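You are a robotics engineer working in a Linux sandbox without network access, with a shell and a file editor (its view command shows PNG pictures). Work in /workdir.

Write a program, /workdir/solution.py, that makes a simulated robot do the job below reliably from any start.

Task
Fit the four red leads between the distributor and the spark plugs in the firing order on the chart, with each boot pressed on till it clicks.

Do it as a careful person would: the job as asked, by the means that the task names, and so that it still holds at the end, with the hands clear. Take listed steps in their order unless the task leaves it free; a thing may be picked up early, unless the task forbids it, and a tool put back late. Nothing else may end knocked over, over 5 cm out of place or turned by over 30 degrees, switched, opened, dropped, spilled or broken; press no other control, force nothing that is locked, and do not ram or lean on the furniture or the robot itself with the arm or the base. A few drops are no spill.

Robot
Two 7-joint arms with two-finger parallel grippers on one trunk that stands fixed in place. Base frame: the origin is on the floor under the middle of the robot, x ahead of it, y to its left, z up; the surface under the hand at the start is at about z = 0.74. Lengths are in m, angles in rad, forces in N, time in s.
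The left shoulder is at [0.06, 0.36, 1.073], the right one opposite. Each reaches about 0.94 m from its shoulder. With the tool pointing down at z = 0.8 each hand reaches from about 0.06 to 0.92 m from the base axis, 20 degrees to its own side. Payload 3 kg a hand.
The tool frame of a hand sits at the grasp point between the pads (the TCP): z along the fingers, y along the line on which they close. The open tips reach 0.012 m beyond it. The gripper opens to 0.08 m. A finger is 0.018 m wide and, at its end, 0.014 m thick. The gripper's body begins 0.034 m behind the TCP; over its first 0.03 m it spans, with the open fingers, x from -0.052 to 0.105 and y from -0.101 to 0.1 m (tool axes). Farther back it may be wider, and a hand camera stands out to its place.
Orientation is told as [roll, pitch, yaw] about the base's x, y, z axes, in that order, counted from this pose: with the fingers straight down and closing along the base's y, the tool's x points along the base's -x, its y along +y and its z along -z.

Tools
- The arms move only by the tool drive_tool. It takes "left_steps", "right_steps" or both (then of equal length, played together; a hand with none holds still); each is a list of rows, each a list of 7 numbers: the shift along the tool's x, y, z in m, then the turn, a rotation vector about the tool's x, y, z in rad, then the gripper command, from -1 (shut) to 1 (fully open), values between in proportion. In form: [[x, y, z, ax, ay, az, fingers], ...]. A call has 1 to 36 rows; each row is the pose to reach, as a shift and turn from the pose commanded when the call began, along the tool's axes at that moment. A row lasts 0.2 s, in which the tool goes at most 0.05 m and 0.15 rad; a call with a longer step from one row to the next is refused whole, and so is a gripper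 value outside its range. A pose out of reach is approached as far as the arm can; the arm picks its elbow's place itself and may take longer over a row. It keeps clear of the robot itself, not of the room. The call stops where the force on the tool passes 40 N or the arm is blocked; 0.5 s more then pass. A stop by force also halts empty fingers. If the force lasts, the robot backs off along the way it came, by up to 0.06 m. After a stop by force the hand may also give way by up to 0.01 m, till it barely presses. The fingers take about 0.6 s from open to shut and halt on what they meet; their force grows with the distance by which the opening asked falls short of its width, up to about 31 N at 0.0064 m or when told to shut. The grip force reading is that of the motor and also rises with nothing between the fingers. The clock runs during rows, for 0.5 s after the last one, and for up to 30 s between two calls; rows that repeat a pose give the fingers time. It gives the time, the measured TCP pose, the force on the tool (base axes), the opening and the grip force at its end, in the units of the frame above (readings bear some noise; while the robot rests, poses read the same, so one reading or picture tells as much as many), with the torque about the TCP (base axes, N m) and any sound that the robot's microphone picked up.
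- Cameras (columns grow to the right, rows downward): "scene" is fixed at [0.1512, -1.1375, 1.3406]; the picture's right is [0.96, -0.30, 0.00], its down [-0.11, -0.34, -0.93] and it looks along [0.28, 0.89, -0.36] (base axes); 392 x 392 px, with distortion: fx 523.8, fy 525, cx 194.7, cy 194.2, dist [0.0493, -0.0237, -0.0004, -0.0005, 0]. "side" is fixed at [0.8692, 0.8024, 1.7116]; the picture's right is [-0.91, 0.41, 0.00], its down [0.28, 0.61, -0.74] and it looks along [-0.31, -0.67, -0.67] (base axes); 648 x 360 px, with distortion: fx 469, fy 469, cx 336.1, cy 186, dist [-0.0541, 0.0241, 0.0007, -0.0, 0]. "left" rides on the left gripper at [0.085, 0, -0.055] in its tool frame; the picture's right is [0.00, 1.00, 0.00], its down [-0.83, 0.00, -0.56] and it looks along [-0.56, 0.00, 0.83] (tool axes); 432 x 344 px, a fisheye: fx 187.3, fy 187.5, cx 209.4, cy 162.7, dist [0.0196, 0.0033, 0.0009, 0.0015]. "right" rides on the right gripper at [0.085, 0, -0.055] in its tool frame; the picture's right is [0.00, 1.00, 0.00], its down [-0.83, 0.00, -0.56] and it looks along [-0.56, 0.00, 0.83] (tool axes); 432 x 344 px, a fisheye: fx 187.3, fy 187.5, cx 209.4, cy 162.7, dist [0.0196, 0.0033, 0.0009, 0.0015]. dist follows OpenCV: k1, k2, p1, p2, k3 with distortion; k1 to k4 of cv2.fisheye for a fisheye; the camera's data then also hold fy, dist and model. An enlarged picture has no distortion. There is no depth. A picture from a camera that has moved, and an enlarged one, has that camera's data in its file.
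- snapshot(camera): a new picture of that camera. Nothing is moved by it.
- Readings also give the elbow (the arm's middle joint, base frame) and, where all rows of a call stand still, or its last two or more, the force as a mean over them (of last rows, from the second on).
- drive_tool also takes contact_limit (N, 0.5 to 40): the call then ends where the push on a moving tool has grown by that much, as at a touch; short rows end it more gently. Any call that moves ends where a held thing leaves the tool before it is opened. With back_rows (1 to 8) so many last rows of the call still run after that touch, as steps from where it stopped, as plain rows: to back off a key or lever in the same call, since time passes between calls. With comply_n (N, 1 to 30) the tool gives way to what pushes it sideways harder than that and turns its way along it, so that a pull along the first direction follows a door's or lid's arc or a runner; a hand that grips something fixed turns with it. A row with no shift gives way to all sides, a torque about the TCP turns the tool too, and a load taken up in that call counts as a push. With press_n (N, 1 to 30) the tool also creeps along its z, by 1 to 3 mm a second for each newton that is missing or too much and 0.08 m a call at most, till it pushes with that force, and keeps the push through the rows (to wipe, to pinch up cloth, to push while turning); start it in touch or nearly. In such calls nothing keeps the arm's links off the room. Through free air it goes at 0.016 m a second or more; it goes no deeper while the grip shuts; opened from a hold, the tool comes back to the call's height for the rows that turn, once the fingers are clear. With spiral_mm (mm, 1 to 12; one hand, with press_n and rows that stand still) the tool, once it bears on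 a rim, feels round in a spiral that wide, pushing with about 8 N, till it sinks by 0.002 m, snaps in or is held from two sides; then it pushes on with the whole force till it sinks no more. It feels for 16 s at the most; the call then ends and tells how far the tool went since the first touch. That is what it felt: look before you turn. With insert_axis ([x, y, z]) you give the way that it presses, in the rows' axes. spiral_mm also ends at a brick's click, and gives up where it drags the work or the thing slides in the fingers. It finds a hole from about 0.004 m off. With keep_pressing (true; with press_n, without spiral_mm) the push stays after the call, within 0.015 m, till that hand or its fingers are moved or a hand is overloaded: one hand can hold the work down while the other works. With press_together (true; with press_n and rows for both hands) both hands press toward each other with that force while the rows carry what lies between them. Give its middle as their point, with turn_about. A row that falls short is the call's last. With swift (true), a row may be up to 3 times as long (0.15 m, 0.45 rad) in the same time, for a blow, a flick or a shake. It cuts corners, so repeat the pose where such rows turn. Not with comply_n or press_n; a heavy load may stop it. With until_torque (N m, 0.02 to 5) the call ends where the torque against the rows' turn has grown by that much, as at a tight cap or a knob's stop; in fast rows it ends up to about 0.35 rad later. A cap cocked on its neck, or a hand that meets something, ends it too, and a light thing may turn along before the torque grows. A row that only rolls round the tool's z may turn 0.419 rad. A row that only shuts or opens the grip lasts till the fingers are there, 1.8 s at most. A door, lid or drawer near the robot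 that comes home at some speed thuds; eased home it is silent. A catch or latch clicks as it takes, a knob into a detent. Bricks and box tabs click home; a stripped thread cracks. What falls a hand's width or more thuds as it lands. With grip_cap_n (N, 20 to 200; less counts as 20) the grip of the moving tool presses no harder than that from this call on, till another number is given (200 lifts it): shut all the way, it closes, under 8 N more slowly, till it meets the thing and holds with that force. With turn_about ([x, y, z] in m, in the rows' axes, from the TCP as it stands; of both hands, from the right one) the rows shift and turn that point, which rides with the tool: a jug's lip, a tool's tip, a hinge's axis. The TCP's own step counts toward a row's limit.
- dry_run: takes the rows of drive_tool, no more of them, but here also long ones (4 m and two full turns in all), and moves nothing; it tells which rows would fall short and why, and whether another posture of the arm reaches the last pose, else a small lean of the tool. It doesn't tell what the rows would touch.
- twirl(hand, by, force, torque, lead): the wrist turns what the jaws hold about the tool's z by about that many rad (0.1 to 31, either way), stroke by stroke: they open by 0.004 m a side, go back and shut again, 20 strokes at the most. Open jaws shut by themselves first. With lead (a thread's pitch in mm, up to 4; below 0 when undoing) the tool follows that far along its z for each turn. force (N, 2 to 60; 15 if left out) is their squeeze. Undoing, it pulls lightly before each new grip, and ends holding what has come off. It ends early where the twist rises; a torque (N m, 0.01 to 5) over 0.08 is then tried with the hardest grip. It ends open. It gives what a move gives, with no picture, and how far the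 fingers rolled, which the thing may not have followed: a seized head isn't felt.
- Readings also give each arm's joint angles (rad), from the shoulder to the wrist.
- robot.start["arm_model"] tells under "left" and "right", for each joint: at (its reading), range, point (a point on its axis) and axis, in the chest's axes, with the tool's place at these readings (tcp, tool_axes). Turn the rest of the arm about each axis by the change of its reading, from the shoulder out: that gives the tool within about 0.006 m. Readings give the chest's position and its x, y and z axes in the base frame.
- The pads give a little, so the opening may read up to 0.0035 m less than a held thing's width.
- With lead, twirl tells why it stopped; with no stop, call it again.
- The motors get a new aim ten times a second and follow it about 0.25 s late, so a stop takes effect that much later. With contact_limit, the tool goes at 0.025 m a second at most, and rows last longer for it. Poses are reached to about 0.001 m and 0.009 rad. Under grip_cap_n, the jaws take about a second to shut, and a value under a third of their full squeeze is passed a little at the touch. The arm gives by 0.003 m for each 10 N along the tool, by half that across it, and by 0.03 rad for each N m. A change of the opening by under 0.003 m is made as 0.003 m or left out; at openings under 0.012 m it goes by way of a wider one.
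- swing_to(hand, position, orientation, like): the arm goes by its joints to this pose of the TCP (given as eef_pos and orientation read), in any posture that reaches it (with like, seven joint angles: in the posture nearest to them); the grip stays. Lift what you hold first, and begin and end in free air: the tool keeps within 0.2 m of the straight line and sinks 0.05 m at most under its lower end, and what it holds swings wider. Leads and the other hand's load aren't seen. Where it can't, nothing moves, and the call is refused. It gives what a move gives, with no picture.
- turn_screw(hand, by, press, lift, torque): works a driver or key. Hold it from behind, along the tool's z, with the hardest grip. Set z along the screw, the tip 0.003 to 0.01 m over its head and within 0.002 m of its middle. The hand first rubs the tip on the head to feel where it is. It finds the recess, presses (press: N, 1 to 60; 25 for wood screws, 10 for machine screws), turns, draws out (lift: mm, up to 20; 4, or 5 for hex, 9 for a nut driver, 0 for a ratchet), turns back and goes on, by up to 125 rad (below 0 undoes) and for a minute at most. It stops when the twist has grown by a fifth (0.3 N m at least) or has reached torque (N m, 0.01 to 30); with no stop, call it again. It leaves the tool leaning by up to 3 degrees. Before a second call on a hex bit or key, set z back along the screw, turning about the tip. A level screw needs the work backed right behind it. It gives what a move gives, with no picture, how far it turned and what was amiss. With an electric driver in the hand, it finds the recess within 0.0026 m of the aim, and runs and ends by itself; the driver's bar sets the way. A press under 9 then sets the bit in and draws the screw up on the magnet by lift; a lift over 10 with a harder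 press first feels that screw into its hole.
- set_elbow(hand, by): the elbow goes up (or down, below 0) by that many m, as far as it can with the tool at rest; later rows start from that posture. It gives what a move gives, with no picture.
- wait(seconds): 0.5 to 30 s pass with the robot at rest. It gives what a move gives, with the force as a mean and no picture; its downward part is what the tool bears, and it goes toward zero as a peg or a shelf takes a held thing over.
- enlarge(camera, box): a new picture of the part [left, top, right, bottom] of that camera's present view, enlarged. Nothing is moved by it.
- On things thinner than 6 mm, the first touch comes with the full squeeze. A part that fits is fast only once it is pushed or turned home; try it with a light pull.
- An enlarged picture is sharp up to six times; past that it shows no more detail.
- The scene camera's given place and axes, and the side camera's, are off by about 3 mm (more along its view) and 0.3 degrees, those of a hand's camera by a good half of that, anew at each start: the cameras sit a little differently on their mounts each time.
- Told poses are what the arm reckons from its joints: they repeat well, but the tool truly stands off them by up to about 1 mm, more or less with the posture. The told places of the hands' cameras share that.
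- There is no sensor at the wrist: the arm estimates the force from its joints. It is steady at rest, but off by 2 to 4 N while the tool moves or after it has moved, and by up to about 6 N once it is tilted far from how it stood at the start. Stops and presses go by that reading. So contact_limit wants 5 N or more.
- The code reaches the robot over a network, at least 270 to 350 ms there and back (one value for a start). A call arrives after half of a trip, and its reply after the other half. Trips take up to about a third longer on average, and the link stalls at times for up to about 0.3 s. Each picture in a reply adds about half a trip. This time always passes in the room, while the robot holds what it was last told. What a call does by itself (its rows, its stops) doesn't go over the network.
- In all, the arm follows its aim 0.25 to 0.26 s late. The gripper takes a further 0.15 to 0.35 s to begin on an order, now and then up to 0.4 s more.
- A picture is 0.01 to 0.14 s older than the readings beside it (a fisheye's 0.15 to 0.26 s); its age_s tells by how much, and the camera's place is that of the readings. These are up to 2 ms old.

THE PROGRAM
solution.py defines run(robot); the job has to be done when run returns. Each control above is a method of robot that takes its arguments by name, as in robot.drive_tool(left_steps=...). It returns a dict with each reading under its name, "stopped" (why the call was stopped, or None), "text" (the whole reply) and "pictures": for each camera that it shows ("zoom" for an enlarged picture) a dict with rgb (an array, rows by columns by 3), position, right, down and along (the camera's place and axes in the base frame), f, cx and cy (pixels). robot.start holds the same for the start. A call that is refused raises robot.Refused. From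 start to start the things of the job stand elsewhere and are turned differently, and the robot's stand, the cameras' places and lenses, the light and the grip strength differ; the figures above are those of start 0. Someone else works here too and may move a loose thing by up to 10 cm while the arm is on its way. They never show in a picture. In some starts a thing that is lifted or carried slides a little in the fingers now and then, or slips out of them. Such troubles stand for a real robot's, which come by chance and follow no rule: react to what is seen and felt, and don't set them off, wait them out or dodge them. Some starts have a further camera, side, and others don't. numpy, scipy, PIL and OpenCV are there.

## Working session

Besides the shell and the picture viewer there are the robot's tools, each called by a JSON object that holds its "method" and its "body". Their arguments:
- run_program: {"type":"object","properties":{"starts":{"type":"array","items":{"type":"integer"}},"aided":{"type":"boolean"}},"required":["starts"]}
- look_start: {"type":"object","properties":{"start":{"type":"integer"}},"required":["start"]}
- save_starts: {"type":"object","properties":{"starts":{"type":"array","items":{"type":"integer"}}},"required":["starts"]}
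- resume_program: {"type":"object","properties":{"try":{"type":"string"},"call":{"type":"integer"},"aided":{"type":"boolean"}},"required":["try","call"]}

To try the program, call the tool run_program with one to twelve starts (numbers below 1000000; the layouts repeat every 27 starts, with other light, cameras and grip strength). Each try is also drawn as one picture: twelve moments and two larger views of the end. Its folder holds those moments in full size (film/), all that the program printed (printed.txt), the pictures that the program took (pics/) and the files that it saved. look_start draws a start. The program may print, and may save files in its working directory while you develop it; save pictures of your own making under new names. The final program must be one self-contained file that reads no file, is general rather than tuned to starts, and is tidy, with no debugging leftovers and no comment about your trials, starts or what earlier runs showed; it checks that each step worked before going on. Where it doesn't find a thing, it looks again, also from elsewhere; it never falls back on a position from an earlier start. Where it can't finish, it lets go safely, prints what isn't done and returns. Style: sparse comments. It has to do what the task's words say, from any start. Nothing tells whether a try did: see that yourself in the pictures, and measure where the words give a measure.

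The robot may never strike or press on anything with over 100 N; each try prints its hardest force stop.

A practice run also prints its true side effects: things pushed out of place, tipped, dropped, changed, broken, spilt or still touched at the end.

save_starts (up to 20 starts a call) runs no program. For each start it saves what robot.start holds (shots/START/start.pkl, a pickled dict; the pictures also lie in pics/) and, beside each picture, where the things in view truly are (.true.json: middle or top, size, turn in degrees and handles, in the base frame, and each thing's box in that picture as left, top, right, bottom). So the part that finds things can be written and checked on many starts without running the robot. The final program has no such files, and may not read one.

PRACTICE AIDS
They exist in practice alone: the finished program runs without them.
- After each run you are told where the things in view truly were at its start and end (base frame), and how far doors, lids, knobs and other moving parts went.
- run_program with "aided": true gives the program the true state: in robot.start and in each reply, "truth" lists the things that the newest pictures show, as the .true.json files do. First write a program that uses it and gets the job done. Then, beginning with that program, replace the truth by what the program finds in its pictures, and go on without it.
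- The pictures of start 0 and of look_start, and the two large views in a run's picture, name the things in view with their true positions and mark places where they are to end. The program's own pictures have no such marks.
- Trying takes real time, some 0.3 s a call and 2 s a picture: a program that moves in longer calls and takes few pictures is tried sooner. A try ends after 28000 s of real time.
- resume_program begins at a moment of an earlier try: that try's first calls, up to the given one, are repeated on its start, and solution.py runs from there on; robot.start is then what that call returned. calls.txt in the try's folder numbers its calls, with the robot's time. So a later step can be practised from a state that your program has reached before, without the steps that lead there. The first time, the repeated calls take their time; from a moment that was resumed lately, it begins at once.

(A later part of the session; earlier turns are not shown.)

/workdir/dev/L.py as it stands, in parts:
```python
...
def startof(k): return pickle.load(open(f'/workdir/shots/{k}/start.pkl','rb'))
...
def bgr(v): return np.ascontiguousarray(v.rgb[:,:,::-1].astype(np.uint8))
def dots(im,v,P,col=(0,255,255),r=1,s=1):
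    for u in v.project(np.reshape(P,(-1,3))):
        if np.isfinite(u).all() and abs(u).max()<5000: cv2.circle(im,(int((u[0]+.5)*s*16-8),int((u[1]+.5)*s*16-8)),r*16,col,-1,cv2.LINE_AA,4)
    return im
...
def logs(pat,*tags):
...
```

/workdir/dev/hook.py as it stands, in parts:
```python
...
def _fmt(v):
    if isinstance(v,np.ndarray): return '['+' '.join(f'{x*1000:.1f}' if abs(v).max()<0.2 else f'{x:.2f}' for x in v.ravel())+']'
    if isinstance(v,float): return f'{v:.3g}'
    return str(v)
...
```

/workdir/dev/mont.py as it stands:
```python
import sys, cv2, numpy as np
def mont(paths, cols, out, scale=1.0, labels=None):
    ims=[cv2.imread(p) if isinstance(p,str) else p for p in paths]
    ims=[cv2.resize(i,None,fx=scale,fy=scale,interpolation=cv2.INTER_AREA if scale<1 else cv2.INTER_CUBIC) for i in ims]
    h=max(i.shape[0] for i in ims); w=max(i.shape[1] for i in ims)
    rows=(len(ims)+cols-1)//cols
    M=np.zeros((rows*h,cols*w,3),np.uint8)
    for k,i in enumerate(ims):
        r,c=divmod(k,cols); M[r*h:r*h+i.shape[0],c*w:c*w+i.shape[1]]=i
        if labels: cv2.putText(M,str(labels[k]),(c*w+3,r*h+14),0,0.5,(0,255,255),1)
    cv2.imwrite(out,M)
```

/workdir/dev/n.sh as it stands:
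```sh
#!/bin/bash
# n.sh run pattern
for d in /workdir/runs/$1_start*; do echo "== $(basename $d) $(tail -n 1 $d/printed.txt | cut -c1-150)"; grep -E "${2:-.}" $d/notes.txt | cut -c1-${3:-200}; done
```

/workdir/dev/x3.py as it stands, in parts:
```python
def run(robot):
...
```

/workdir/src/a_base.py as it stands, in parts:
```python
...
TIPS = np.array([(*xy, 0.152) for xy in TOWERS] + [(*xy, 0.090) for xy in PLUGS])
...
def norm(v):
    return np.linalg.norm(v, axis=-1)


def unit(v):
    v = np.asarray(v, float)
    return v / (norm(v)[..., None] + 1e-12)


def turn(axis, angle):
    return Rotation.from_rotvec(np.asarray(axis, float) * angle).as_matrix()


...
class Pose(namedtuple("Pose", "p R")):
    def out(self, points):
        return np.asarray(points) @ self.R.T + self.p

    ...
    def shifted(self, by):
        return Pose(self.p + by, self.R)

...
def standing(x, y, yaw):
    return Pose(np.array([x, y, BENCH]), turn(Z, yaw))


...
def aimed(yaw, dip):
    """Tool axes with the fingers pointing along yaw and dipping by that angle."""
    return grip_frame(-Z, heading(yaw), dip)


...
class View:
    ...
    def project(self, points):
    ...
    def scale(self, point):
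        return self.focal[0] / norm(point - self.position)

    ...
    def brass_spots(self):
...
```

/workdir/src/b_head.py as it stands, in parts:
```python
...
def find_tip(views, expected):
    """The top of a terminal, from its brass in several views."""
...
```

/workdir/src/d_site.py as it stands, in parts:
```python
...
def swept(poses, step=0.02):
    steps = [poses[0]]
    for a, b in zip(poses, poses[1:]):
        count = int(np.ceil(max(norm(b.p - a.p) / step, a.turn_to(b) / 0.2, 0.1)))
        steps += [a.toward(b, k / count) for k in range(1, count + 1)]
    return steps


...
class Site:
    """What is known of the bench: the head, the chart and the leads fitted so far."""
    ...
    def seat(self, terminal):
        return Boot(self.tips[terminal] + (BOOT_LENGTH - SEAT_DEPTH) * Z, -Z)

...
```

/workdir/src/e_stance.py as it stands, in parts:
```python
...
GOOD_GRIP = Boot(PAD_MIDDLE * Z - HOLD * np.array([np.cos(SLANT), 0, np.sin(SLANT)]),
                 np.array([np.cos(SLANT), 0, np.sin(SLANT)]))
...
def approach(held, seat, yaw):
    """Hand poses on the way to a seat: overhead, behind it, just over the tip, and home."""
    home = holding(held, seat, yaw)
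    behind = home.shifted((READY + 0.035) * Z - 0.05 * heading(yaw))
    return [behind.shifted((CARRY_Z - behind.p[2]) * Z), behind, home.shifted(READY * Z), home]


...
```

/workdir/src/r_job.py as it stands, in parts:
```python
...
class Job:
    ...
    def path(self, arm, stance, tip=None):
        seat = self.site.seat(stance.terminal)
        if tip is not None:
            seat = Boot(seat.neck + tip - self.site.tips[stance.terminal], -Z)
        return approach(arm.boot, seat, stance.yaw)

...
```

```bash
cd /workdir; cat > src/l_links.py <<'E'
class Linkage:
    """One arm's joints, to foresee how its posture runs along a path."""

    def __init__(self, start, name, side):
        model = start["arm_model"][name]
        chest = Pose(np.array(start["chest position"]), np.array(start["chest axes"]).T)
        self.side, self.rest = side, np.array(model["at"])
        self.low, self.high = np.array(model["range"]).T
        self.points, self.axes = chest.out(model["point"]), unit(model["axis"]) @ chest.R.T
        self.tool = Pose(chest.out(model["tcp"]), chest.R @ np.array(model["tool_axes"]).T)

    def step(self, joints, pose):
        """One least-motion step of many postures toward the pose, and the ease of each before it."""
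        R, shift = np.eye(3)[None], np.zeros((len(joints), 3))
        points, axes = [], []
        for point, axis, angle in zip(self.points, self.axes, (joints - self.rest).T):
            points.append(R @ point + shift)
            R = R @ turn(axis, angle[:, None])
            axes.append(R @ axis)
            shift = points[-1] - R @ point
        points, axes, tcp = np.stack(points, 1), np.stack(axes, 1), R @ self.tool.p + shift
        miss = np.hstack([pose.p - tcp, 0.3 * Rotation.from_matrix(pose.R @ (R @ self.tool.R).mT).as_rotvec()])
        effects = np.dstack([np.cross(axes, tcp[:, None] - points), 0.3 * axes])
        square = effects.mT @ effects
        change = (effects @ np.linalg.solve(square + 2e-4 * np.eye(6), miss[..., None]))[..., 0]
        change /= np.maximum(1, np.abs(change).max(1, keepdims=True) / 0.4)
        elbow = points[:, 3]
        ease = np.min([np.minimum(joints - self.low, self.high - joints).min(1),
                       6 * np.sqrt(np.abs(np.linalg.eigvalsh(square)[:, 0])) - 0.1,
                       5 * (self.side * elbow[:, 1] + np.maximum(elbow[:, 0] - 0.15, 0) - 0.14),
                       5 * (elbow[:, 2] - 1.0)], axis=0)
        return np.clip(joints + change, self.low, self.high), ease - 20 * norm(miss)

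    def follow(self, joints, poses):
        """The least ease on the way from each posture (below 0: it can't), and where it ends."""
        joints, least = np.atleast_2d(joints), 1.0
        for pose in swept(poses, 0.04):
            joints, _ = self.step(joints, pose)
            joints, ease = self.step(joints, pose)
            least = np.minimum(least, ease)
        return least, joints

    def postures(self, pose):
        random = np.random.default_rng(0)
        joints = (self.low + self.high) / 2 + (self.high - self.low) * random.uniform(-0.45, 0.45, (120, 7))
        for _ in range(25):
            joints, ease = self.step(joints, pose)
        return joints[ease > min(0, ease.max() - 1e-6)]

    def ease(self, poses):
        return self.follow(self.postures(poses[-1]), poses[::-1])[0].max()


E
cd dev; cat > k3.py <<'E'
from L import *
st=startof(13); LK={s:Linkage(st,s,k) for s,k in(('left',1),('right',-1))}
lk=LK['right']; park=Pose(np.array([0.52,-0.41,1.15]),aimed(np.pi/2,np.radians(80)))
for hx,yaw in ((0.55,15),(0.55,-5),(0.4,5)):
    site=Site(standing(hx,-0.05,0),None,None); y=np.radians(yaw)
    P=[p.shifted([0,-0.09,0]) for p in approach(GOOD_GRIP,site.seat(0),y)]; eye=Pose(P[0].p+0.06*Z,aimed(y,np.radians(80)))
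    q=np.array([1.66,-1.49,-0.98,2.08,-1.04,1.91,-0.8])
    for a,b in zip([park,eye,P[0]],[eye,P[0],P[1].shifted(0.05*Z)]):
        e,q=lk.follow(q,[a,b]); print(e.round(2),q.round(2))
t=time.time()
for name,side,term,yaws in (('right',-1,1,(90,45,30,15,0)),('right',-1,0,(20,5,-10,180)),('left',1,3,(20,5,-10,150,165,180)),('left',1,4,(30,140)),('right',-1,6,(15,90,163)),('right',-1,7,(0,40))):
    for yaw in yaws:
        print(name[0],term,yaw,[round(float(LK[name].ease(approach(GOOD_GRIP,Site(standing(*H,0),None,None).seat(term),-side*np.radians(yaw)))),2) for H in ((0.4,0),(0.5,0),(0.55,-0.05),(0.6,0))])
print(time.time()-t)
E
python3 k3.py
```

```text
[0.23] [[ 1.93 -0.93 -0.99  2.15 -0.87  1.5   0.9 ]]
[0.07] [[ 1.62 -1.01 -0.99  2.67 -1.78  0.92  1.41]]
[0.26] [[ 1.72 -0.91 -1.27  2.73 -2.13  0.85  1.69]]
[0.22] [[ 1.93 -0.8  -1.    2.12 -0.81  1.48  1.23]]
[0.15] [[ 1.65 -0.73 -0.84  2.58 -1.6   1.11  1.75]]
[-0.02] [[ 1.74 -0.52 -1.07  2.65 -1.81  0.95  2.05]]
[0.2] [[ 1.65 -0.94 -0.59  2.45 -0.63  1.48  1.21]]
[-0.05] [[ 1.41 -1.03 -0.37  2.92 -1.34  1.11  1.65]]
[-0.07] [[ 1.38 -0.8  -0.5   3.03 -1.64  0.95  1.99]]
r 1 90 [0.22, 0.51, 0.62, 0.7]
r 1 45 [0.07, 0.3, 0.31, 0.32]
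r 1 30 [0.14, 0.27, 0.31, 0.37]
r 1 15 [0.1, 0.26, 0.29, 0.29]
r 1 0 [0.09, 0.09, 0.23, 0.22]
r 0 20 [0.12, 0.34, 0.33, 0.33]
r 0 5 [0.08, 0.1, 0.25, 0.24]
r 0 -10 [0.05, 0.06, 0.15, 0.16]
r 0 180 [0.54, 0.09, -0.31, -1.94]
l 3 20 [0.23, 0.32, 0.33, 0.41]
l 3 5 [0.11, 0.13, 0.13, 0.24]
l 3 -10 [0.0, 0.13, 0.17, 0.14]
l 3 150 [0.66, 0.42, -0.04, -0.61]
l 3 165 [0.55, 0.12, -1.0, -2.02]
l 3 180 [0.41, -0.58, -2.15, -2.54]
l 4 30 [-0.71, 0.08, 0.14, 0.2]
l 4 140 [0.66, 0.67, 0.54, 0.38]
r 6 15 [0.01, 0.17, 0.17, 0.22]
r 6 90 [0.21, 0.52, 0.67, 0.69]
r 6 163 [0.72, 0.46, 0.29, -0.51]
r 7 0 [-0.03, 0.11, 0.16, 0.23]
r 7 40 [-0.71, 0.16, 0.3, 0.22]
3.0033440589904785
```

```bash
cd /workdir/dev; ./n.sh 016 'grip' 100 | grep -A5 "start[06] "; cat > v2.py <<'E'
from L import *
ims=[]
for e in logs('016*','tip'):
    H={'3':(0.4,0),'6':(0.6,0)}.get(e.run[4:],(0.55,-0.05)); T=standing(*H,0).out(TIPS); t=T[norm(T-e.tip).argmin()]
    s=''
    for v in e.views:
        c=t-0.003*Z; d,i=v.brass_spots.query(v.project(c)); r=(v.brass_spots.data[i]-v.project(c))/v.scale(c)*1000; s+=f' ({r[0]:.1f} {r[1]:.1f})'
    print(e.run,norm(T-e.tip).argmin(),'head',_fmt(e.tip-t),'tri',_fmt(find_tip(e.views[:3],e.tip)-t),s)
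    if e.run[4:] in('0','6') and e.i==0:
        for v in e.views:
            im=bgr(v); dots(im,v,t-0.003*Z,(255,0,255),2)
            for s in v.brass_spots.data: cv2.circle(im,(int(s[0]),int(s[1])),2,(0,255,0),-1)
            ims.append(im)
mont(ims,4,'m1.png')
E
python3 v2.py
```

```text
== 016_start0 Not done: the boot did not click
54 c38 grip right 0.636 40.7 err [4.4 -0.6 -2.8] tilt 15/16
77 c52 grip left 0.957 36.2 err [-2.6 -0.8 0.4] tilt 14/15
88 c63 grip right 0.429 40.6 err [4.0 -1.4 -3.8] tilt 0/2
91 c66 grip right 0.414 40.6 err [3.9 -1.4 -4.1] tilt 0/1
== 016_start13 Not done: the boot did not click
--
== 016_start6 Not done: an arm did not get where it was sent
56 c38 grip right 0.409 39.6 err [0.6 0.0 0.0] tilt 14/16
69 c49 grip right 0.917 37.5 err [-1.7 0.6 -1.8] tilt 2/3
71 c52 grip right 0.667 39.5 err [-1.7 -0.1 -0.9] tilt 0/2
95 c62 grip left 1 36.5 err [0.4 1.9 -1.9] tilt 0/0
98 c65 grip left 0.806 37.9 err [-0.4 1.6 -0.9] tilt 1/0
016_0 6 head [1.2 -1.4 0.0] tri [1.1 1.9 3.7]  (-1.7 6.7) (-1.4 5.1) (-1.0 4.2) (-1.0 3.4)
016_13 6 head [2.3 0.4 0.0] tri [0.2 2.7 1.9]  (-2.8 4.7) (-2.3 2.9) (-2.1 2.4) (-2.1 2.0)
016_13 2 head [1.9 0.5 0.0] tri [1.8 -1.5 1.1]  (2.3 3.1) (2.2 2.1) (1.6 1.4) (-0.3 2.3)
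016_13 7 head [2.6 0.4 0.0] tri [-0.2 2.9 1.9]  (-3.1 4.8) (-2.3 3.4) (-1.9 2.4) (-2.0 2.2)
016_13 3 head [2.1 0.5 0.0] tri [2.8 1.4 0.9]  (1.6 4.3) (1.6 2.7) (1.4 1.6) (-1214.6 -1213.0)
016_13 5 head [1.7 0.4 0.0] tri [1.9 -1.6 2.2]  (2.3 4.5) (2.0 3.4) (2.1 2.5) (-22.3 5.6)
016_13 1 head [2.1 0.3 0.0] tri [2.4 -1.3 0.4]  (-2.6 2.6) (-1.9 2.0) (-1.6 0.9) (-1.8 0.8)
016_19 6 head [0.4 -2.9 0.0] tri [1.6 2.5 1.0]  (-2.1 4.0) (-1.7 2.7) (-1.4 1.6) (-24.3 1.8)
016_19 2 head [0.7 -2.9 0.0] tri [0.5 1.1 -0.5]  (0.7 -2.0) (0.6 -1.3) (0.6 -0.7) (-1.6 1.0)
016_19 7 head [0.2 -2.9 0.0] tri [-0.8 2.7 1.1]  (-1.8 3.9) (-1.6 2.7) (-1.6 1.6) (-1.0 1.2)
016_19 3 head [0.6 -2.9 0.0] tri [-2.7 -0.7 -0.4]  (-0.7 -3.9) (-0.5 -2.3) (-0.2 -1.1) (-0.4 -0.5)
016_3 6 head [0.4 0.0 0.0] tri [-0.0 3.3 0.9]  (0.2 4.7) (-0.1 3.0) (-0.1 1.9) (-0.3 1.6)
016_3 2 head [0.2 0.0 0.0] tri [0.8 1.6 0.8]  (0.9 -0.8) (1.3 -0.3) (0.8 0.4) (0.9 1.0)
016_3 7 head [0.5 0.0 0.0] tri [2.2 1.1 2.1]  (1.6 5.0) (1.3 4.1) (0.8 2.5) (0.4 2.1)
016_3 3 head [0.3 0.0 0.0] tri [1.3 -1.7 0.3]  (1.9 -1.1) (1.8 -0.8) (1.9 0.1) (2.3 0.6)
016_6 6 head [0.3 1.0 0.0] tri [0.1 -4.1 2.4]  (-0.5 -2.1) (0.1 0.0) (0.1 1.2) (0.0 1.8)
016_6 2 head [0.1 1.0 0.0] tri [1.9 3.4 -0.8]  (2.4 -4.9) (2.3 -3.1) (2.0 -1.6) (1.9 -0.6)
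016_9 6 head [0.9 -0.7 0.0] tri [0.2 -1.6 2.4]  (-0.6 1.0) (-0.2 1.7) (-0.1 1.9) (-0.7 2.0)
```

```bash
cd /workdir && ls -la . src dev && wc -l src/*.py && cat src/a_base.py
```

```text
.:
total 92
drwxr-xr-x  9 agent agent  4096 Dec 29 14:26 .
drwxr-xr-x 22 root  root   4096 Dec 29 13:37 ..
drwxr-xr-x  2 agent agent  4096 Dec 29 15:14 __pycache__
drwxr-xr-x  2 agent agent  4096 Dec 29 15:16 dev
drwxr-xr-x  2 agent agent  4096 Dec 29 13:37 pics
drwxr-xr-x 41 agent agent  4096 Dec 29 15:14 runs
drwxr-xr-x 29 agent agent  4096 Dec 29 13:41 shots
-rw-r--r--  1 agent agent 56840 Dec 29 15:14 solution.py
drwxr-xr-x  2 agent agent  4096 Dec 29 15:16 src
drwxr-xr-x  3 agent agent  4096 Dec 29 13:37 start0

dev:
total 3676
drwxr-xr-x 2 agent agent    4096 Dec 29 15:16 .
drwxr-xr-x 9 agent agent    4096 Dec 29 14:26 ..
-rw-r--r-- 1 agent agent    3456 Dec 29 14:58 L.py
-rwxr-xr-x 1 agent agent     139 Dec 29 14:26 build.sh
-rw-r--r-- 1 agent agent     743 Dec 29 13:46 e1.py
-rw-r--r-- 1 agent agent     979 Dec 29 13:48 e2.py
-rw-r--r-- 1 agent agent    1086 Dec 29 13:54 e3.py
-rw-r--r-- 1 agent agent    1717 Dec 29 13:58 e4.py
-rw-r--r-- 1 agent agent     943 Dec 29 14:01 e5.py
-rw-r--r-- 1 agent agent     825 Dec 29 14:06 e6.py
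-rw-r--r-- 1 agent agent    1186 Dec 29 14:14 e7.py
-rw-r--r-- 1 agent agent    1923 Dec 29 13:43 geo.py
-rw-r--r-- 1 agent agent    2744 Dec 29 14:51 heads.pkl
-rw-r--r-- 1 agent agent    3018 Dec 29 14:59 hook.py
-rw-r--r-- 1 agent agent     861 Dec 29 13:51 k1.py
-rw-r--r-- 1 agent agent    1078 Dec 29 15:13 k2.py
-rw-r--r-- 1 agent agent    1047 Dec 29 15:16 k3.py
-rw-r--r-- 1 agent agent    1572 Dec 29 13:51 kin.py
-rw-r--r-- 1 agent agent    2500 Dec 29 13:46 lib0.py
-rw-r--r-- 1 agent agent 1760366 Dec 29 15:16 m1.png
-rw-r--r-- 1 agent agent 1855394 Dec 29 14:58 m2.png
-rw-r--r-- 1 agent agent     621 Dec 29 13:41 mont.py
-rwxr-xr-x 1 agent agent     193 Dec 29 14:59 n.sh
-rw-r--r-- 1 agent agent     666 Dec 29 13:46 show.py
-rw-r--r-- 1 agent agent     318 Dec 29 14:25 t1.py
-rw-r--r-- 1 agent agent     473 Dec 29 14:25 t2.py
-rw-r--r-- 1 agent agent    1108 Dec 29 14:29 t3.py
-rw-r--r-- 1 agent agent    1271 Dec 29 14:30 t4.py
-rw-r--r-- 1 agent agent     903 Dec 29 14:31 t5.py
-rw-r--r-- 1 agent agent     394 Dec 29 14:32 t6.py
-rw-r--r-- 1 agent agent    1443 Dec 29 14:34 t7.py
-rw-r--r-- 1 agent agent    1665 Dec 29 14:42 t8.py
-rw-r--r-- 1 agent agent    2739 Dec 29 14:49 t9.py
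-rw-r--r-- 1 agent agent     839 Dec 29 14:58 v1.py
-rw-r--r-- 1 agent agent     718 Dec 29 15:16 v2.py
-rw-r--r-- 1 agent agent     829 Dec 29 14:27 x1.py
-rw-r--r-- 1 agent agent    1221 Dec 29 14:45 x2.py
-rw-r--r-- 1 agent agent    1288 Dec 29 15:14 x3.py

src:
total 80
drwxr-xr-x 2 agent agent  4096 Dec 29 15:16 .
drwxr-xr-x 9 agent agent  4096 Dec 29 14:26 ..
-rw-r--r-- 1 agent agent 10839 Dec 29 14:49 a_base.py
-rw-r--r-- 1 agent agent  5338 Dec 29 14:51 b_head.py
-rw-r--r-- 1 agent agent 10255 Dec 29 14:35 c_leads.py
-rw-r--r-- 1 agent agent  8002 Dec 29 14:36 d_site.py
-rw-r--r-- 1 agent agent  2921 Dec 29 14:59 e_stance.py
-rw-r--r-- 1 agent agent  2799 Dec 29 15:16 l_links.py
-rw-r--r-- 1 agent agent  4999 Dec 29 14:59 m_rig.py
-rw-r--r-- 1 agent agent 13198 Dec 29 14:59 r_job.py
  295 src/a_base.py
  117 src/b_head.py
  198 src/c_leads.py
  171 src/d_site.py
   68 src/e_stance.py
   53 src/l_links.py
  121 src/m_rig.py
  249 src/r_job.py
 1272 total
"""Fits four ignition leads between the distributor and the spark plugs.

Each lead is taken from the bench by one boot, the other boot is caught in the
air by the other hand, and the two are then pressed on one after the other.
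"""
from collections import namedtuple
from copy import copy
from functools import cached_property
from itertools import permutations, product

import cv2
import numpy as np
from scipy.ndimage import map_coordinates, maximum_filter
from scipy.optimize import least_squares, linear_sum_assignment
from scipy.spatial import cKDTree
from scipy.spatial.transform import Rotation

X, Y, Z = np.eye(3)
BENCH = 0.74
CLEAR_Z = 1.10

# Shapes of the parts; heights count from the bench.
HEAD_HALF = np.array([0.05, 0.18])
HEAD_TOP = 0.048
TOWERS = [(-0.022, 0.022), (-0.022, -0.022), (0.022, 0.022), (0.022, -0.022)]
PLUGS = [(0.0, 0.150), (0.0, 0.085), (0.0, -0.085), (0.0, -0.150)]
TIPS = np.array([(*xy, 0.152) for xy in TOWERS] + [(*xy, 0.090) for xy in PLUGS])
BRASS_DROP = 0.003
SEAT_DEPTH = 0.020
BOOT_RADIUS, BOOT_LENGTH = 0.009, 0.048
CABLE_RADIUS, CABLE_LENGTH = 0.0035, 0.30


class Trouble(Exception):
    """A step did not work out."""


def norm(v):
    return np.linalg.norm(v, axis=-1)


def unit(v):
    v = np.asarray(v, float)
    return v / (norm(v)[..., None] + 1e-12)


def turn(axis, angle):
    return Rotation.from_rotvec(np.asarray(axis, float) * angle).as_matrix()


def heading(yaw):
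    return np.array([np.cos(yaw), np.sin(yaw), 0.0])


def across(v, axis):
    return v - axis * np.sum(v * axis, axis=-1, keepdims=True)


def angle_between(a, b):
    return np.arccos(np.clip(np.sum(unit(a) * unit(b), axis=-1), -1, 1))


def ramp(value, low, high):
    return np.clip((value - low) / (high - low), 0, 1)


def grid(*axes):
    return np.stack(np.meshgrid(*axes, indexing="ij"), -1)


def line(a, b, step):
    return np.linspace(a, b, int(np.ceil(norm(np.subtract(b, a)) / step)) + 1)


class Pose(namedtuple("Pose", "p R")):
    def out(self, points):
        return np.asarray(points) @ self.R.T + self.p

    def into(self, points):
        return (np.asarray(points) - self.p) @ self.R

    def shifted(self, by):
        return Pose(self.p + by, self.R)

    def toward(self, other, share):
        spin = Rotation.from_matrix(self.R.T @ other.R).as_rotvec()
        return Pose(self.p + share * (other.p - self.p), self.R @ turn(spin, share))

    def turn_to(self, other):
        return Rotation.from_matrix(self.R.T @ other.R).magnitude()


def standing(x, y, yaw):
    return Pose(np.array([x, y, BENCH]), turn(Z, yaw))


def grip_frame(axis, forward, slant):
    """Tool axes for a boot whose mouth points along axis, with the camera on the mouth's side."""
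    forward = unit(across(forward, axis))
    z = np.sin(slant) * axis + np.cos(slant) * forward
    x = np.cos(slant) * axis - np.sin(slant) * forward
    return np.column_stack([x, np.cross(z, x), z])


def aimed(yaw, dip):
    """Tool axes with the fingers pointing along yaw and dipping by that angle."""
    return grip_frame(-Z, heading(yaw), dip)


def hand_boxes(gap):
    """The hand as boxes in tool axes: fingers first, then body, camera and wrist."""
    half = gap / 2
    fingers = [((-0.009, half, -0.012), (0.009, half + 0.014, 0.012)),
               ((-0.010, half + 0.004, -0.019), (0.010, half + 0.020, -0.012)),
               ((-0.010, half + 0.010, -0.035), (0.010, half + 0.026, -0.019))]
    mirrored = [((a[0], -b[1], a[2]), (b[0], -a[1], b[2])) for a, b in fingers]
    return np.array(fingers + mirrored + [
        ((-0.020, -0.102, -0.060), (0.020, 0.102, -0.035)),
        ((-0.030, -0.102, -0.110), (0.030, 0.102, -0.060)),
        ((-0.053, -0.017, -0.081), (-0.020, 0.017, -0.046)),
        ((0.078, -0.013, -0.082), (0.110, 0.013, -0.050)),
        ((0.030, -0.007, -0.101), (0.080, 0.007, -0.068)),
        ((-0.045, -0.055, -0.200), (0.045, 0.055, -0.110)),
        ((-0.055, -0.060, -0.360), (0.055, 0.060, -0.200))])


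class Boot(namedtuple("Boot", "neck axis")):
    """neck: where the cable enters; axis: from there toward the mouth."""

    def at(self, along):
        return self.neck + np.multiply.outer(along, self.axis)

    @property
    def mouth(self):
        return self.at(BOOT_LENGTH)

    @property
    def middle(self):
        return self.at(BOOT_LENGTH / 2)

    def out_of(self, pose):
        return Boot(pose.out(self.neck), pose.R @ self.axis)

    def into(self, pose):
        return Boot(pose.into(self.neck), self.axis @ pose.R)


class View:
    """A picture with its camera's geometry and colour maps."""

    def __init__(self, picture, gains=1.0):
        self.rgb = (picture["rgb"] * gains).astype(np.float32)
        self.size = np.array(self.rgb.shape[1::-1])
        self.position = np.array(picture["position"], float)
        self.axes = np.array([picture["right"], picture["down"], picture["along"]], float)
        self.focal = np.array([picture["f"], picture.get("fy", picture["f"])], float)
        self.centre = np.array([picture["cx"], picture["cy"]], float)
        self.model, self.dist = picture.get("model"), picture.get("dist")
        self.hidden = np.zeros(self.rgb.shape[:2], np.uint8)
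        if self.model == "fisheye":
            pixels = grid(*map(np.arange, self.size)).transpose(1, 0, 2)
            self.hidden[norm(pixels - self.centre) > 1.1 * self.focal[0]] = 1

    def hide_hand(self, pose, gap):
        """Leaves out the pixels that this hand covers."""
        for low, high in hand_boxes(gap) + [[-0.002], [0.002]]:
            cuts = line(low, high, 0.04)[:, 1]
            for span in zip(cuts, cuts[1:]):
                corners = pose.out(grid([low[0], high[0]], span, [low[2], high[2]]).reshape(-1, 3))
                if ((corners - self.position) @ self.axes[2]).min() > 0.02:
                    pixels = np.clip(self.project(corners), -5000, 5000).astype(np.int32)
                    cv2.fillConvexPoly(self.hidden, cv2.convexHull(pixels), 1)

    def seen_from(self, pose):
        """The same view, placed in that pose's axes."""
        view = copy(self)
        view.position, view.axes = pose.into(self.position), self.axes @ pose.R
        return view

    def project(self, points):
        x, y, z = np.moveaxis((np.asarray(points) - self.position) @ self.axes.T, -1, 0)
        if self.model == "fisheye":
            r = np.hypot(x, y) + 1e-12
            t = np.arctan2(r, z)
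            scale = t * np.polyval([*self.dist[::-1], 1], t * t) / r
        else:
            scale = 1 / np.maximum(z, 1e-6)
            if self.model:
                r2 = np.minimum((x * x + y * y) * scale ** 2, 1)
                scale = scale * (1 + r2 * (self.dist[0] + r2 * self.dist[1]))
        return np.stack([x * scale, y * scale], -1) * self.focal + self.centre

    def ray(self, pixel):
        flat = (pixel - self.centre) / self.focal
        if self.model == "fisheye":
            angle = spread = norm(flat) + 1e-9
            for _ in range(4):
                angle = spread / np.polyval([*self.dist[::-1], 1], angle ** 2)
            flat = flat * np.tan(angle) / spread
        return unit(np.append(flat, 1) @ self.axes)

    def scale(self, point):
        return self.focal[0] / norm(point - self.position)

    def sample(self, image, points):
        """The map's values at these points, NaN where the view doesn't show them."""
        pixels = np.moveaxis(self.project(points), -1, 0)[::-1]
        return map_coordinates(np.where(self.hidden, np.nan, image), pixels, order=1, cval=np.nan)

    @cached_property
    def smooth(self):
        return cv2.GaussianBlur(self.rgb, (0, 0), 0.7).transpose(2, 0, 1)

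    @cached_property
    def grey(self):
        return self.smooth.mean(0)

    @cached_property
    def light(self):
        return np.log(self.grey + 12)

    @cached_property
    def red(self):
        r, g, b = self.smooth
        return ramp((r - np.maximum(g, b)) / (r + 15), 0.15, 0.45)

    @cached_property
    def off_red(self):
        """Pixels from the nearest red."""
        return cv2.distanceTransform((self.red < 0.6).astype(np.uint8), cv2.DIST_L2, 3)

    @cached_property
    def black(self):
        level = np.median(self.light[self.hidden == 0])
        tint = np.ptp(self.smooth, axis=0) / (self.smooth.max(0) + 25)
        return ramp(max(level, 4.4) - self.light, 0.05, 0.35) * ramp(tint, 0.3, 0.15)

    @cached_property
    def blue(self):
        r, g, b = self.smooth
        return ramp((b - (r + g) / 2) / (b + 15), 0.04, 0.14)

    @cached_property
    def brass_spots(self):
        r, g, b = self.smooth
        brass = (np.minimum(r, 2 * g - 0.5 * r) - b) / (r + 25) > 0.3
        brass = cv2.morphologyEx(brass.astype(np.uint8), cv2.MORPH_CLOSE, np.ones((3, 3), np.uint8))
        _, labels, stats, _ = cv2.connectedComponentsWithStats(brass)
        spots = [(-1e4, -1e4)]
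        for label in np.flatnonzero((stats[:, 4] > 4) & (stats[:, 4] < 5000)):
            hull = cv2.moments(cv2.convexHull(cv2.findNonZero((labels == label).astype(np.uint8))))
            if hull["m00"] > 0:
                spots.append((hull["m10"] / hull["m00"], hull["m01"] / hull["m00"]))
        return cKDTree(spots)


def white_balance(picture):
    """Channel gains that take a camera's colour cast off the green bench."""
    view = View(picture)
    spots = grid(np.arange(0.3, 0.8, 0.01), np.arange(-0.45, 0.3, 0.01), [BENCH]).reshape(-1, 3)
    colours = np.array([view.sample(channel, spots) for channel in view.smooth]).T
    colours = colours[colours.min(1) > 25]
    if len(colours) < 200:
        return np.ones(3)
    chroma = colours / colours[:, 1:2]
    greyness = chroma.sum(1)
    green = np.median(chroma[greyness < np.median(greyness)], axis=0)
    return np.clip(np.array([0.90, 1.0, 0.87]) / green, 0.75, 1.3)


def mean_over(views, colour, points, unseen=0.0):
    """A colour map at these points, averaged over the views that show them."""
    values = np.array([view.sample(getattr(view, colour), points) for view in views])
    count = np.isfinite(values).sum(0)
    return np.where(count > 0, np.nansum(values, 0) / np.maximum(count, 1), unseen)


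def search_pose(score, centre, spans, rounds):
    """Narrowing grid search over x, y and yaw; score takes many poses at once."""
    centre, spans = np.array(centre, float), np.array(spans, float)
    steps = grid(*[np.linspace(-1, 1, 7)] * 3).reshape(-1, 3)
    for _ in range(rounds):
        poses = centre + steps * spans
        scores = score(poses)
        centre, spans = poses[scores.argmax()], spans * 0.45
    return centre, scores.max()


def place(poses, points):
    x, y, yaw = poses.T[:, :, None]
    px, py, pz = np.asarray(points).T
    c, s = np.cos(yaw), np.sin(yaw)
    return np.stack([x + c * px - s * py, y + s * px + c * py, BENCH + pz + 0 * x], -1)
```

```bash
cd /workdir && cat src/b_head.py
```

```text
def find_head(views):
    """Rough x, y and yaw of the blue cylinder head, or None."""
    def outline(grow, z):
        hx, hy = HEAD_HALF + grow
        sides = grid([-hx, hx], np.linspace(-hy, hy, 11), [z]).reshape(-1, 3)
        ends = grid(np.linspace(-hx, hx, 5), [-hy, hy], [z]).reshape(-1, 3)
        return np.vstack([sides, ends])

    inner, outer = outline(-0.007, HEAD_TOP), outline(0.012, HEAD_TOP)

    def score(poses):
        return (mean_over(views, "blue", place(poses, inner)).mean(1)
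                - 0.7 * mean_over(views, "blue", place(poses, outer)).mean(1))

    poses = grid(np.arange(0.25, 0.8, 0.02), np.arange(-0.3, 0.31, 0.025),
                 np.arange(-0.6, 0.61, 0.15)).reshape(-1, 3)
    pose, fit = search_pose(score, poses[score(poses).argmax()], [0.02, 0.03, 0.15], 4)
    return pose if fit > 0.2 else None


def fit_head(views, rough):
    """The head's pose from the brass tips of its eight terminals, or None."""
    tips = TIPS - BRASS_DROP * Z

    def misses(view, points):
        return view.brass_spots.query(view.project(points))[0] / view.scale(points)

    def score(poses):
        points = place(poses, tips)
        return sum(np.exp(-(misses(view, points) / 0.006) ** 2).sum(1) for view in views)

    pose, _ = search_pose(score, rough, [0.021, 0.03, 0.1], 5)
    points = standing(*pose).out(tips)
    seen = sum(misses(view, points) < 0.005 for view in views)
    if (seen > 0).sum() < 7 or seen.sum() < 12:
        return None
    head = standing(*pose)
    labels = [mean_over(views, "light", head.out([(side * 0.026, y + dy, HEAD_TOP)
                                                  for _, y in PLUGS for dy in (-0.006, 0.006)])).mean()
              for side in (-1, 1)]
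    return head if labels[0] > labels[1] else standing(*pose[:2], pose[2] + np.pi)


def find_tip(views, expected):
    """The top of a terminal, from its brass in several views."""
    centre = expected - BRASS_DROP * Z
    normal, pull = 0.003 * np.eye(3), 0.003 * centre
    for view in views:
        miss, index = view.brass_spots.query(view.project(centre))
        if miss / view.scale(centre) < 0.008:
            ray = view.ray(view.brass_spots.data[index])
            square = np.eye(3) - np.outer(ray, ray)
            normal, pull = normal + square, pull + square @ view.position
    return np.linalg.solve(normal, pull) + BRASS_DROP * Z


CHART_LEAN = np.radians(62.5)
CHART_TOWERS = [(0.0275, 0.1025), (-0.0275, 0.1025), (0.0275, 0.1575), (-0.0275, 0.1575)]
CHART_PLUGS = [(0.1625, 0.13), (0.092, 0.13), (-0.092, 0.13), (-0.1625, 0.13)]


def on_chart(spots):
    """Chart-frame points for places on the sheet, given as (to the left, up the slope)."""
    left, up = np.moveaxis(np.asarray(spots, float), -1, 0)
    return np.stack([up * np.cos(CHART_LEAN), left, up * np.sin(CHART_LEAN)], -1)


def find_chart(views, around, spans):
    """x, y and yaw of the chart's foot, by matching a sketch of its drawing, or None."""
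    def matcher(step):
        spots = grid(np.arange(-0.2, 0.201, step), np.arange(0.04, 0.22, step)).reshape(-1, 2)
        rings = norm(spots[:, None] - np.array(CHART_TOWERS + CHART_PLUGS)).min(1)
        disc = (norm(spots - [0, 0.13]) < 0.056) & (rings > 0.016)
        paper = (rings < 0.016) | (np.abs(spots[:, 1] - 0.13) > 0.075)
        sketch = np.where(disc, -1.0, np.where(paper, 0.25, 0.0))
        points = on_chart(spots)

        def score(poses):
            total = 0
            for view in views:
                shade = view.sample(view.light - 0.7 * view.red, place(poses, points))
                seen = np.isfinite(shade)
                count = seen.sum(1, keepdims=True) + 1e-9
                a, b = np.nan_to_num(shade), sketch * seen
                a, b = (unit((c - c.sum(1, keepdims=True) / count) * seen) for c in (a, b))
                total = total + (a * b).sum(1) * np.sqrt(seen.mean(1))
            return total / len(views)
        return score

    steps = np.array([0.025, 0.025, 0.2])
    poses = around + grid(*[np.arange(-span, span + 1e-6, step)
                            for span, step in zip(spans, steps)]).reshape(-1, 3)
    pose = poses[matcher(0.02)(poses).argmax()]
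    pose, fit = search_pose(matcher(0.007), pose, steps, 4)
    return pose if fit > 0.5 else None


def read_chart(views, chart):
    """The plug for each tower, by matching the digits on the drawn cap with the plugs', or None."""
    def patch(view, spot, wide, high):
        spots = spot + 0.001 * grid(np.arange(-wide, wide + 1), np.arange(-high, high + 1))
        return view.sample(view.light, chart.out(on_chart(spots))).astype(np.float32)

    alike = np.zeros((4, 4))
    for tower, plug in product(range(4), repeat=2):
        scores = []
        for view in views:
            digit = patch(view, CHART_TOWERS[tower], 8, 10)
            field = patch(view, CHART_PLUGS[plug], 14, 15)
            if np.isfinite(digit).all() and np.isfinite(field).all():
                scores.append(cv2.matchTemplate(field, digit, cv2.TM_CCOEFF_NORMED).max())
        alike[tower, plug] = max(scores, default=0)
    plugs = linear_sum_assignment(alike, maximize=True)[1]
    clear = (alike.argmax(1) == plugs) & (alike.max(1) > 0.7)
    return [(tower, 4 + plug) for tower, plug in enumerate(plugs.tolist())] if clear.sum() >= 3 else None
```

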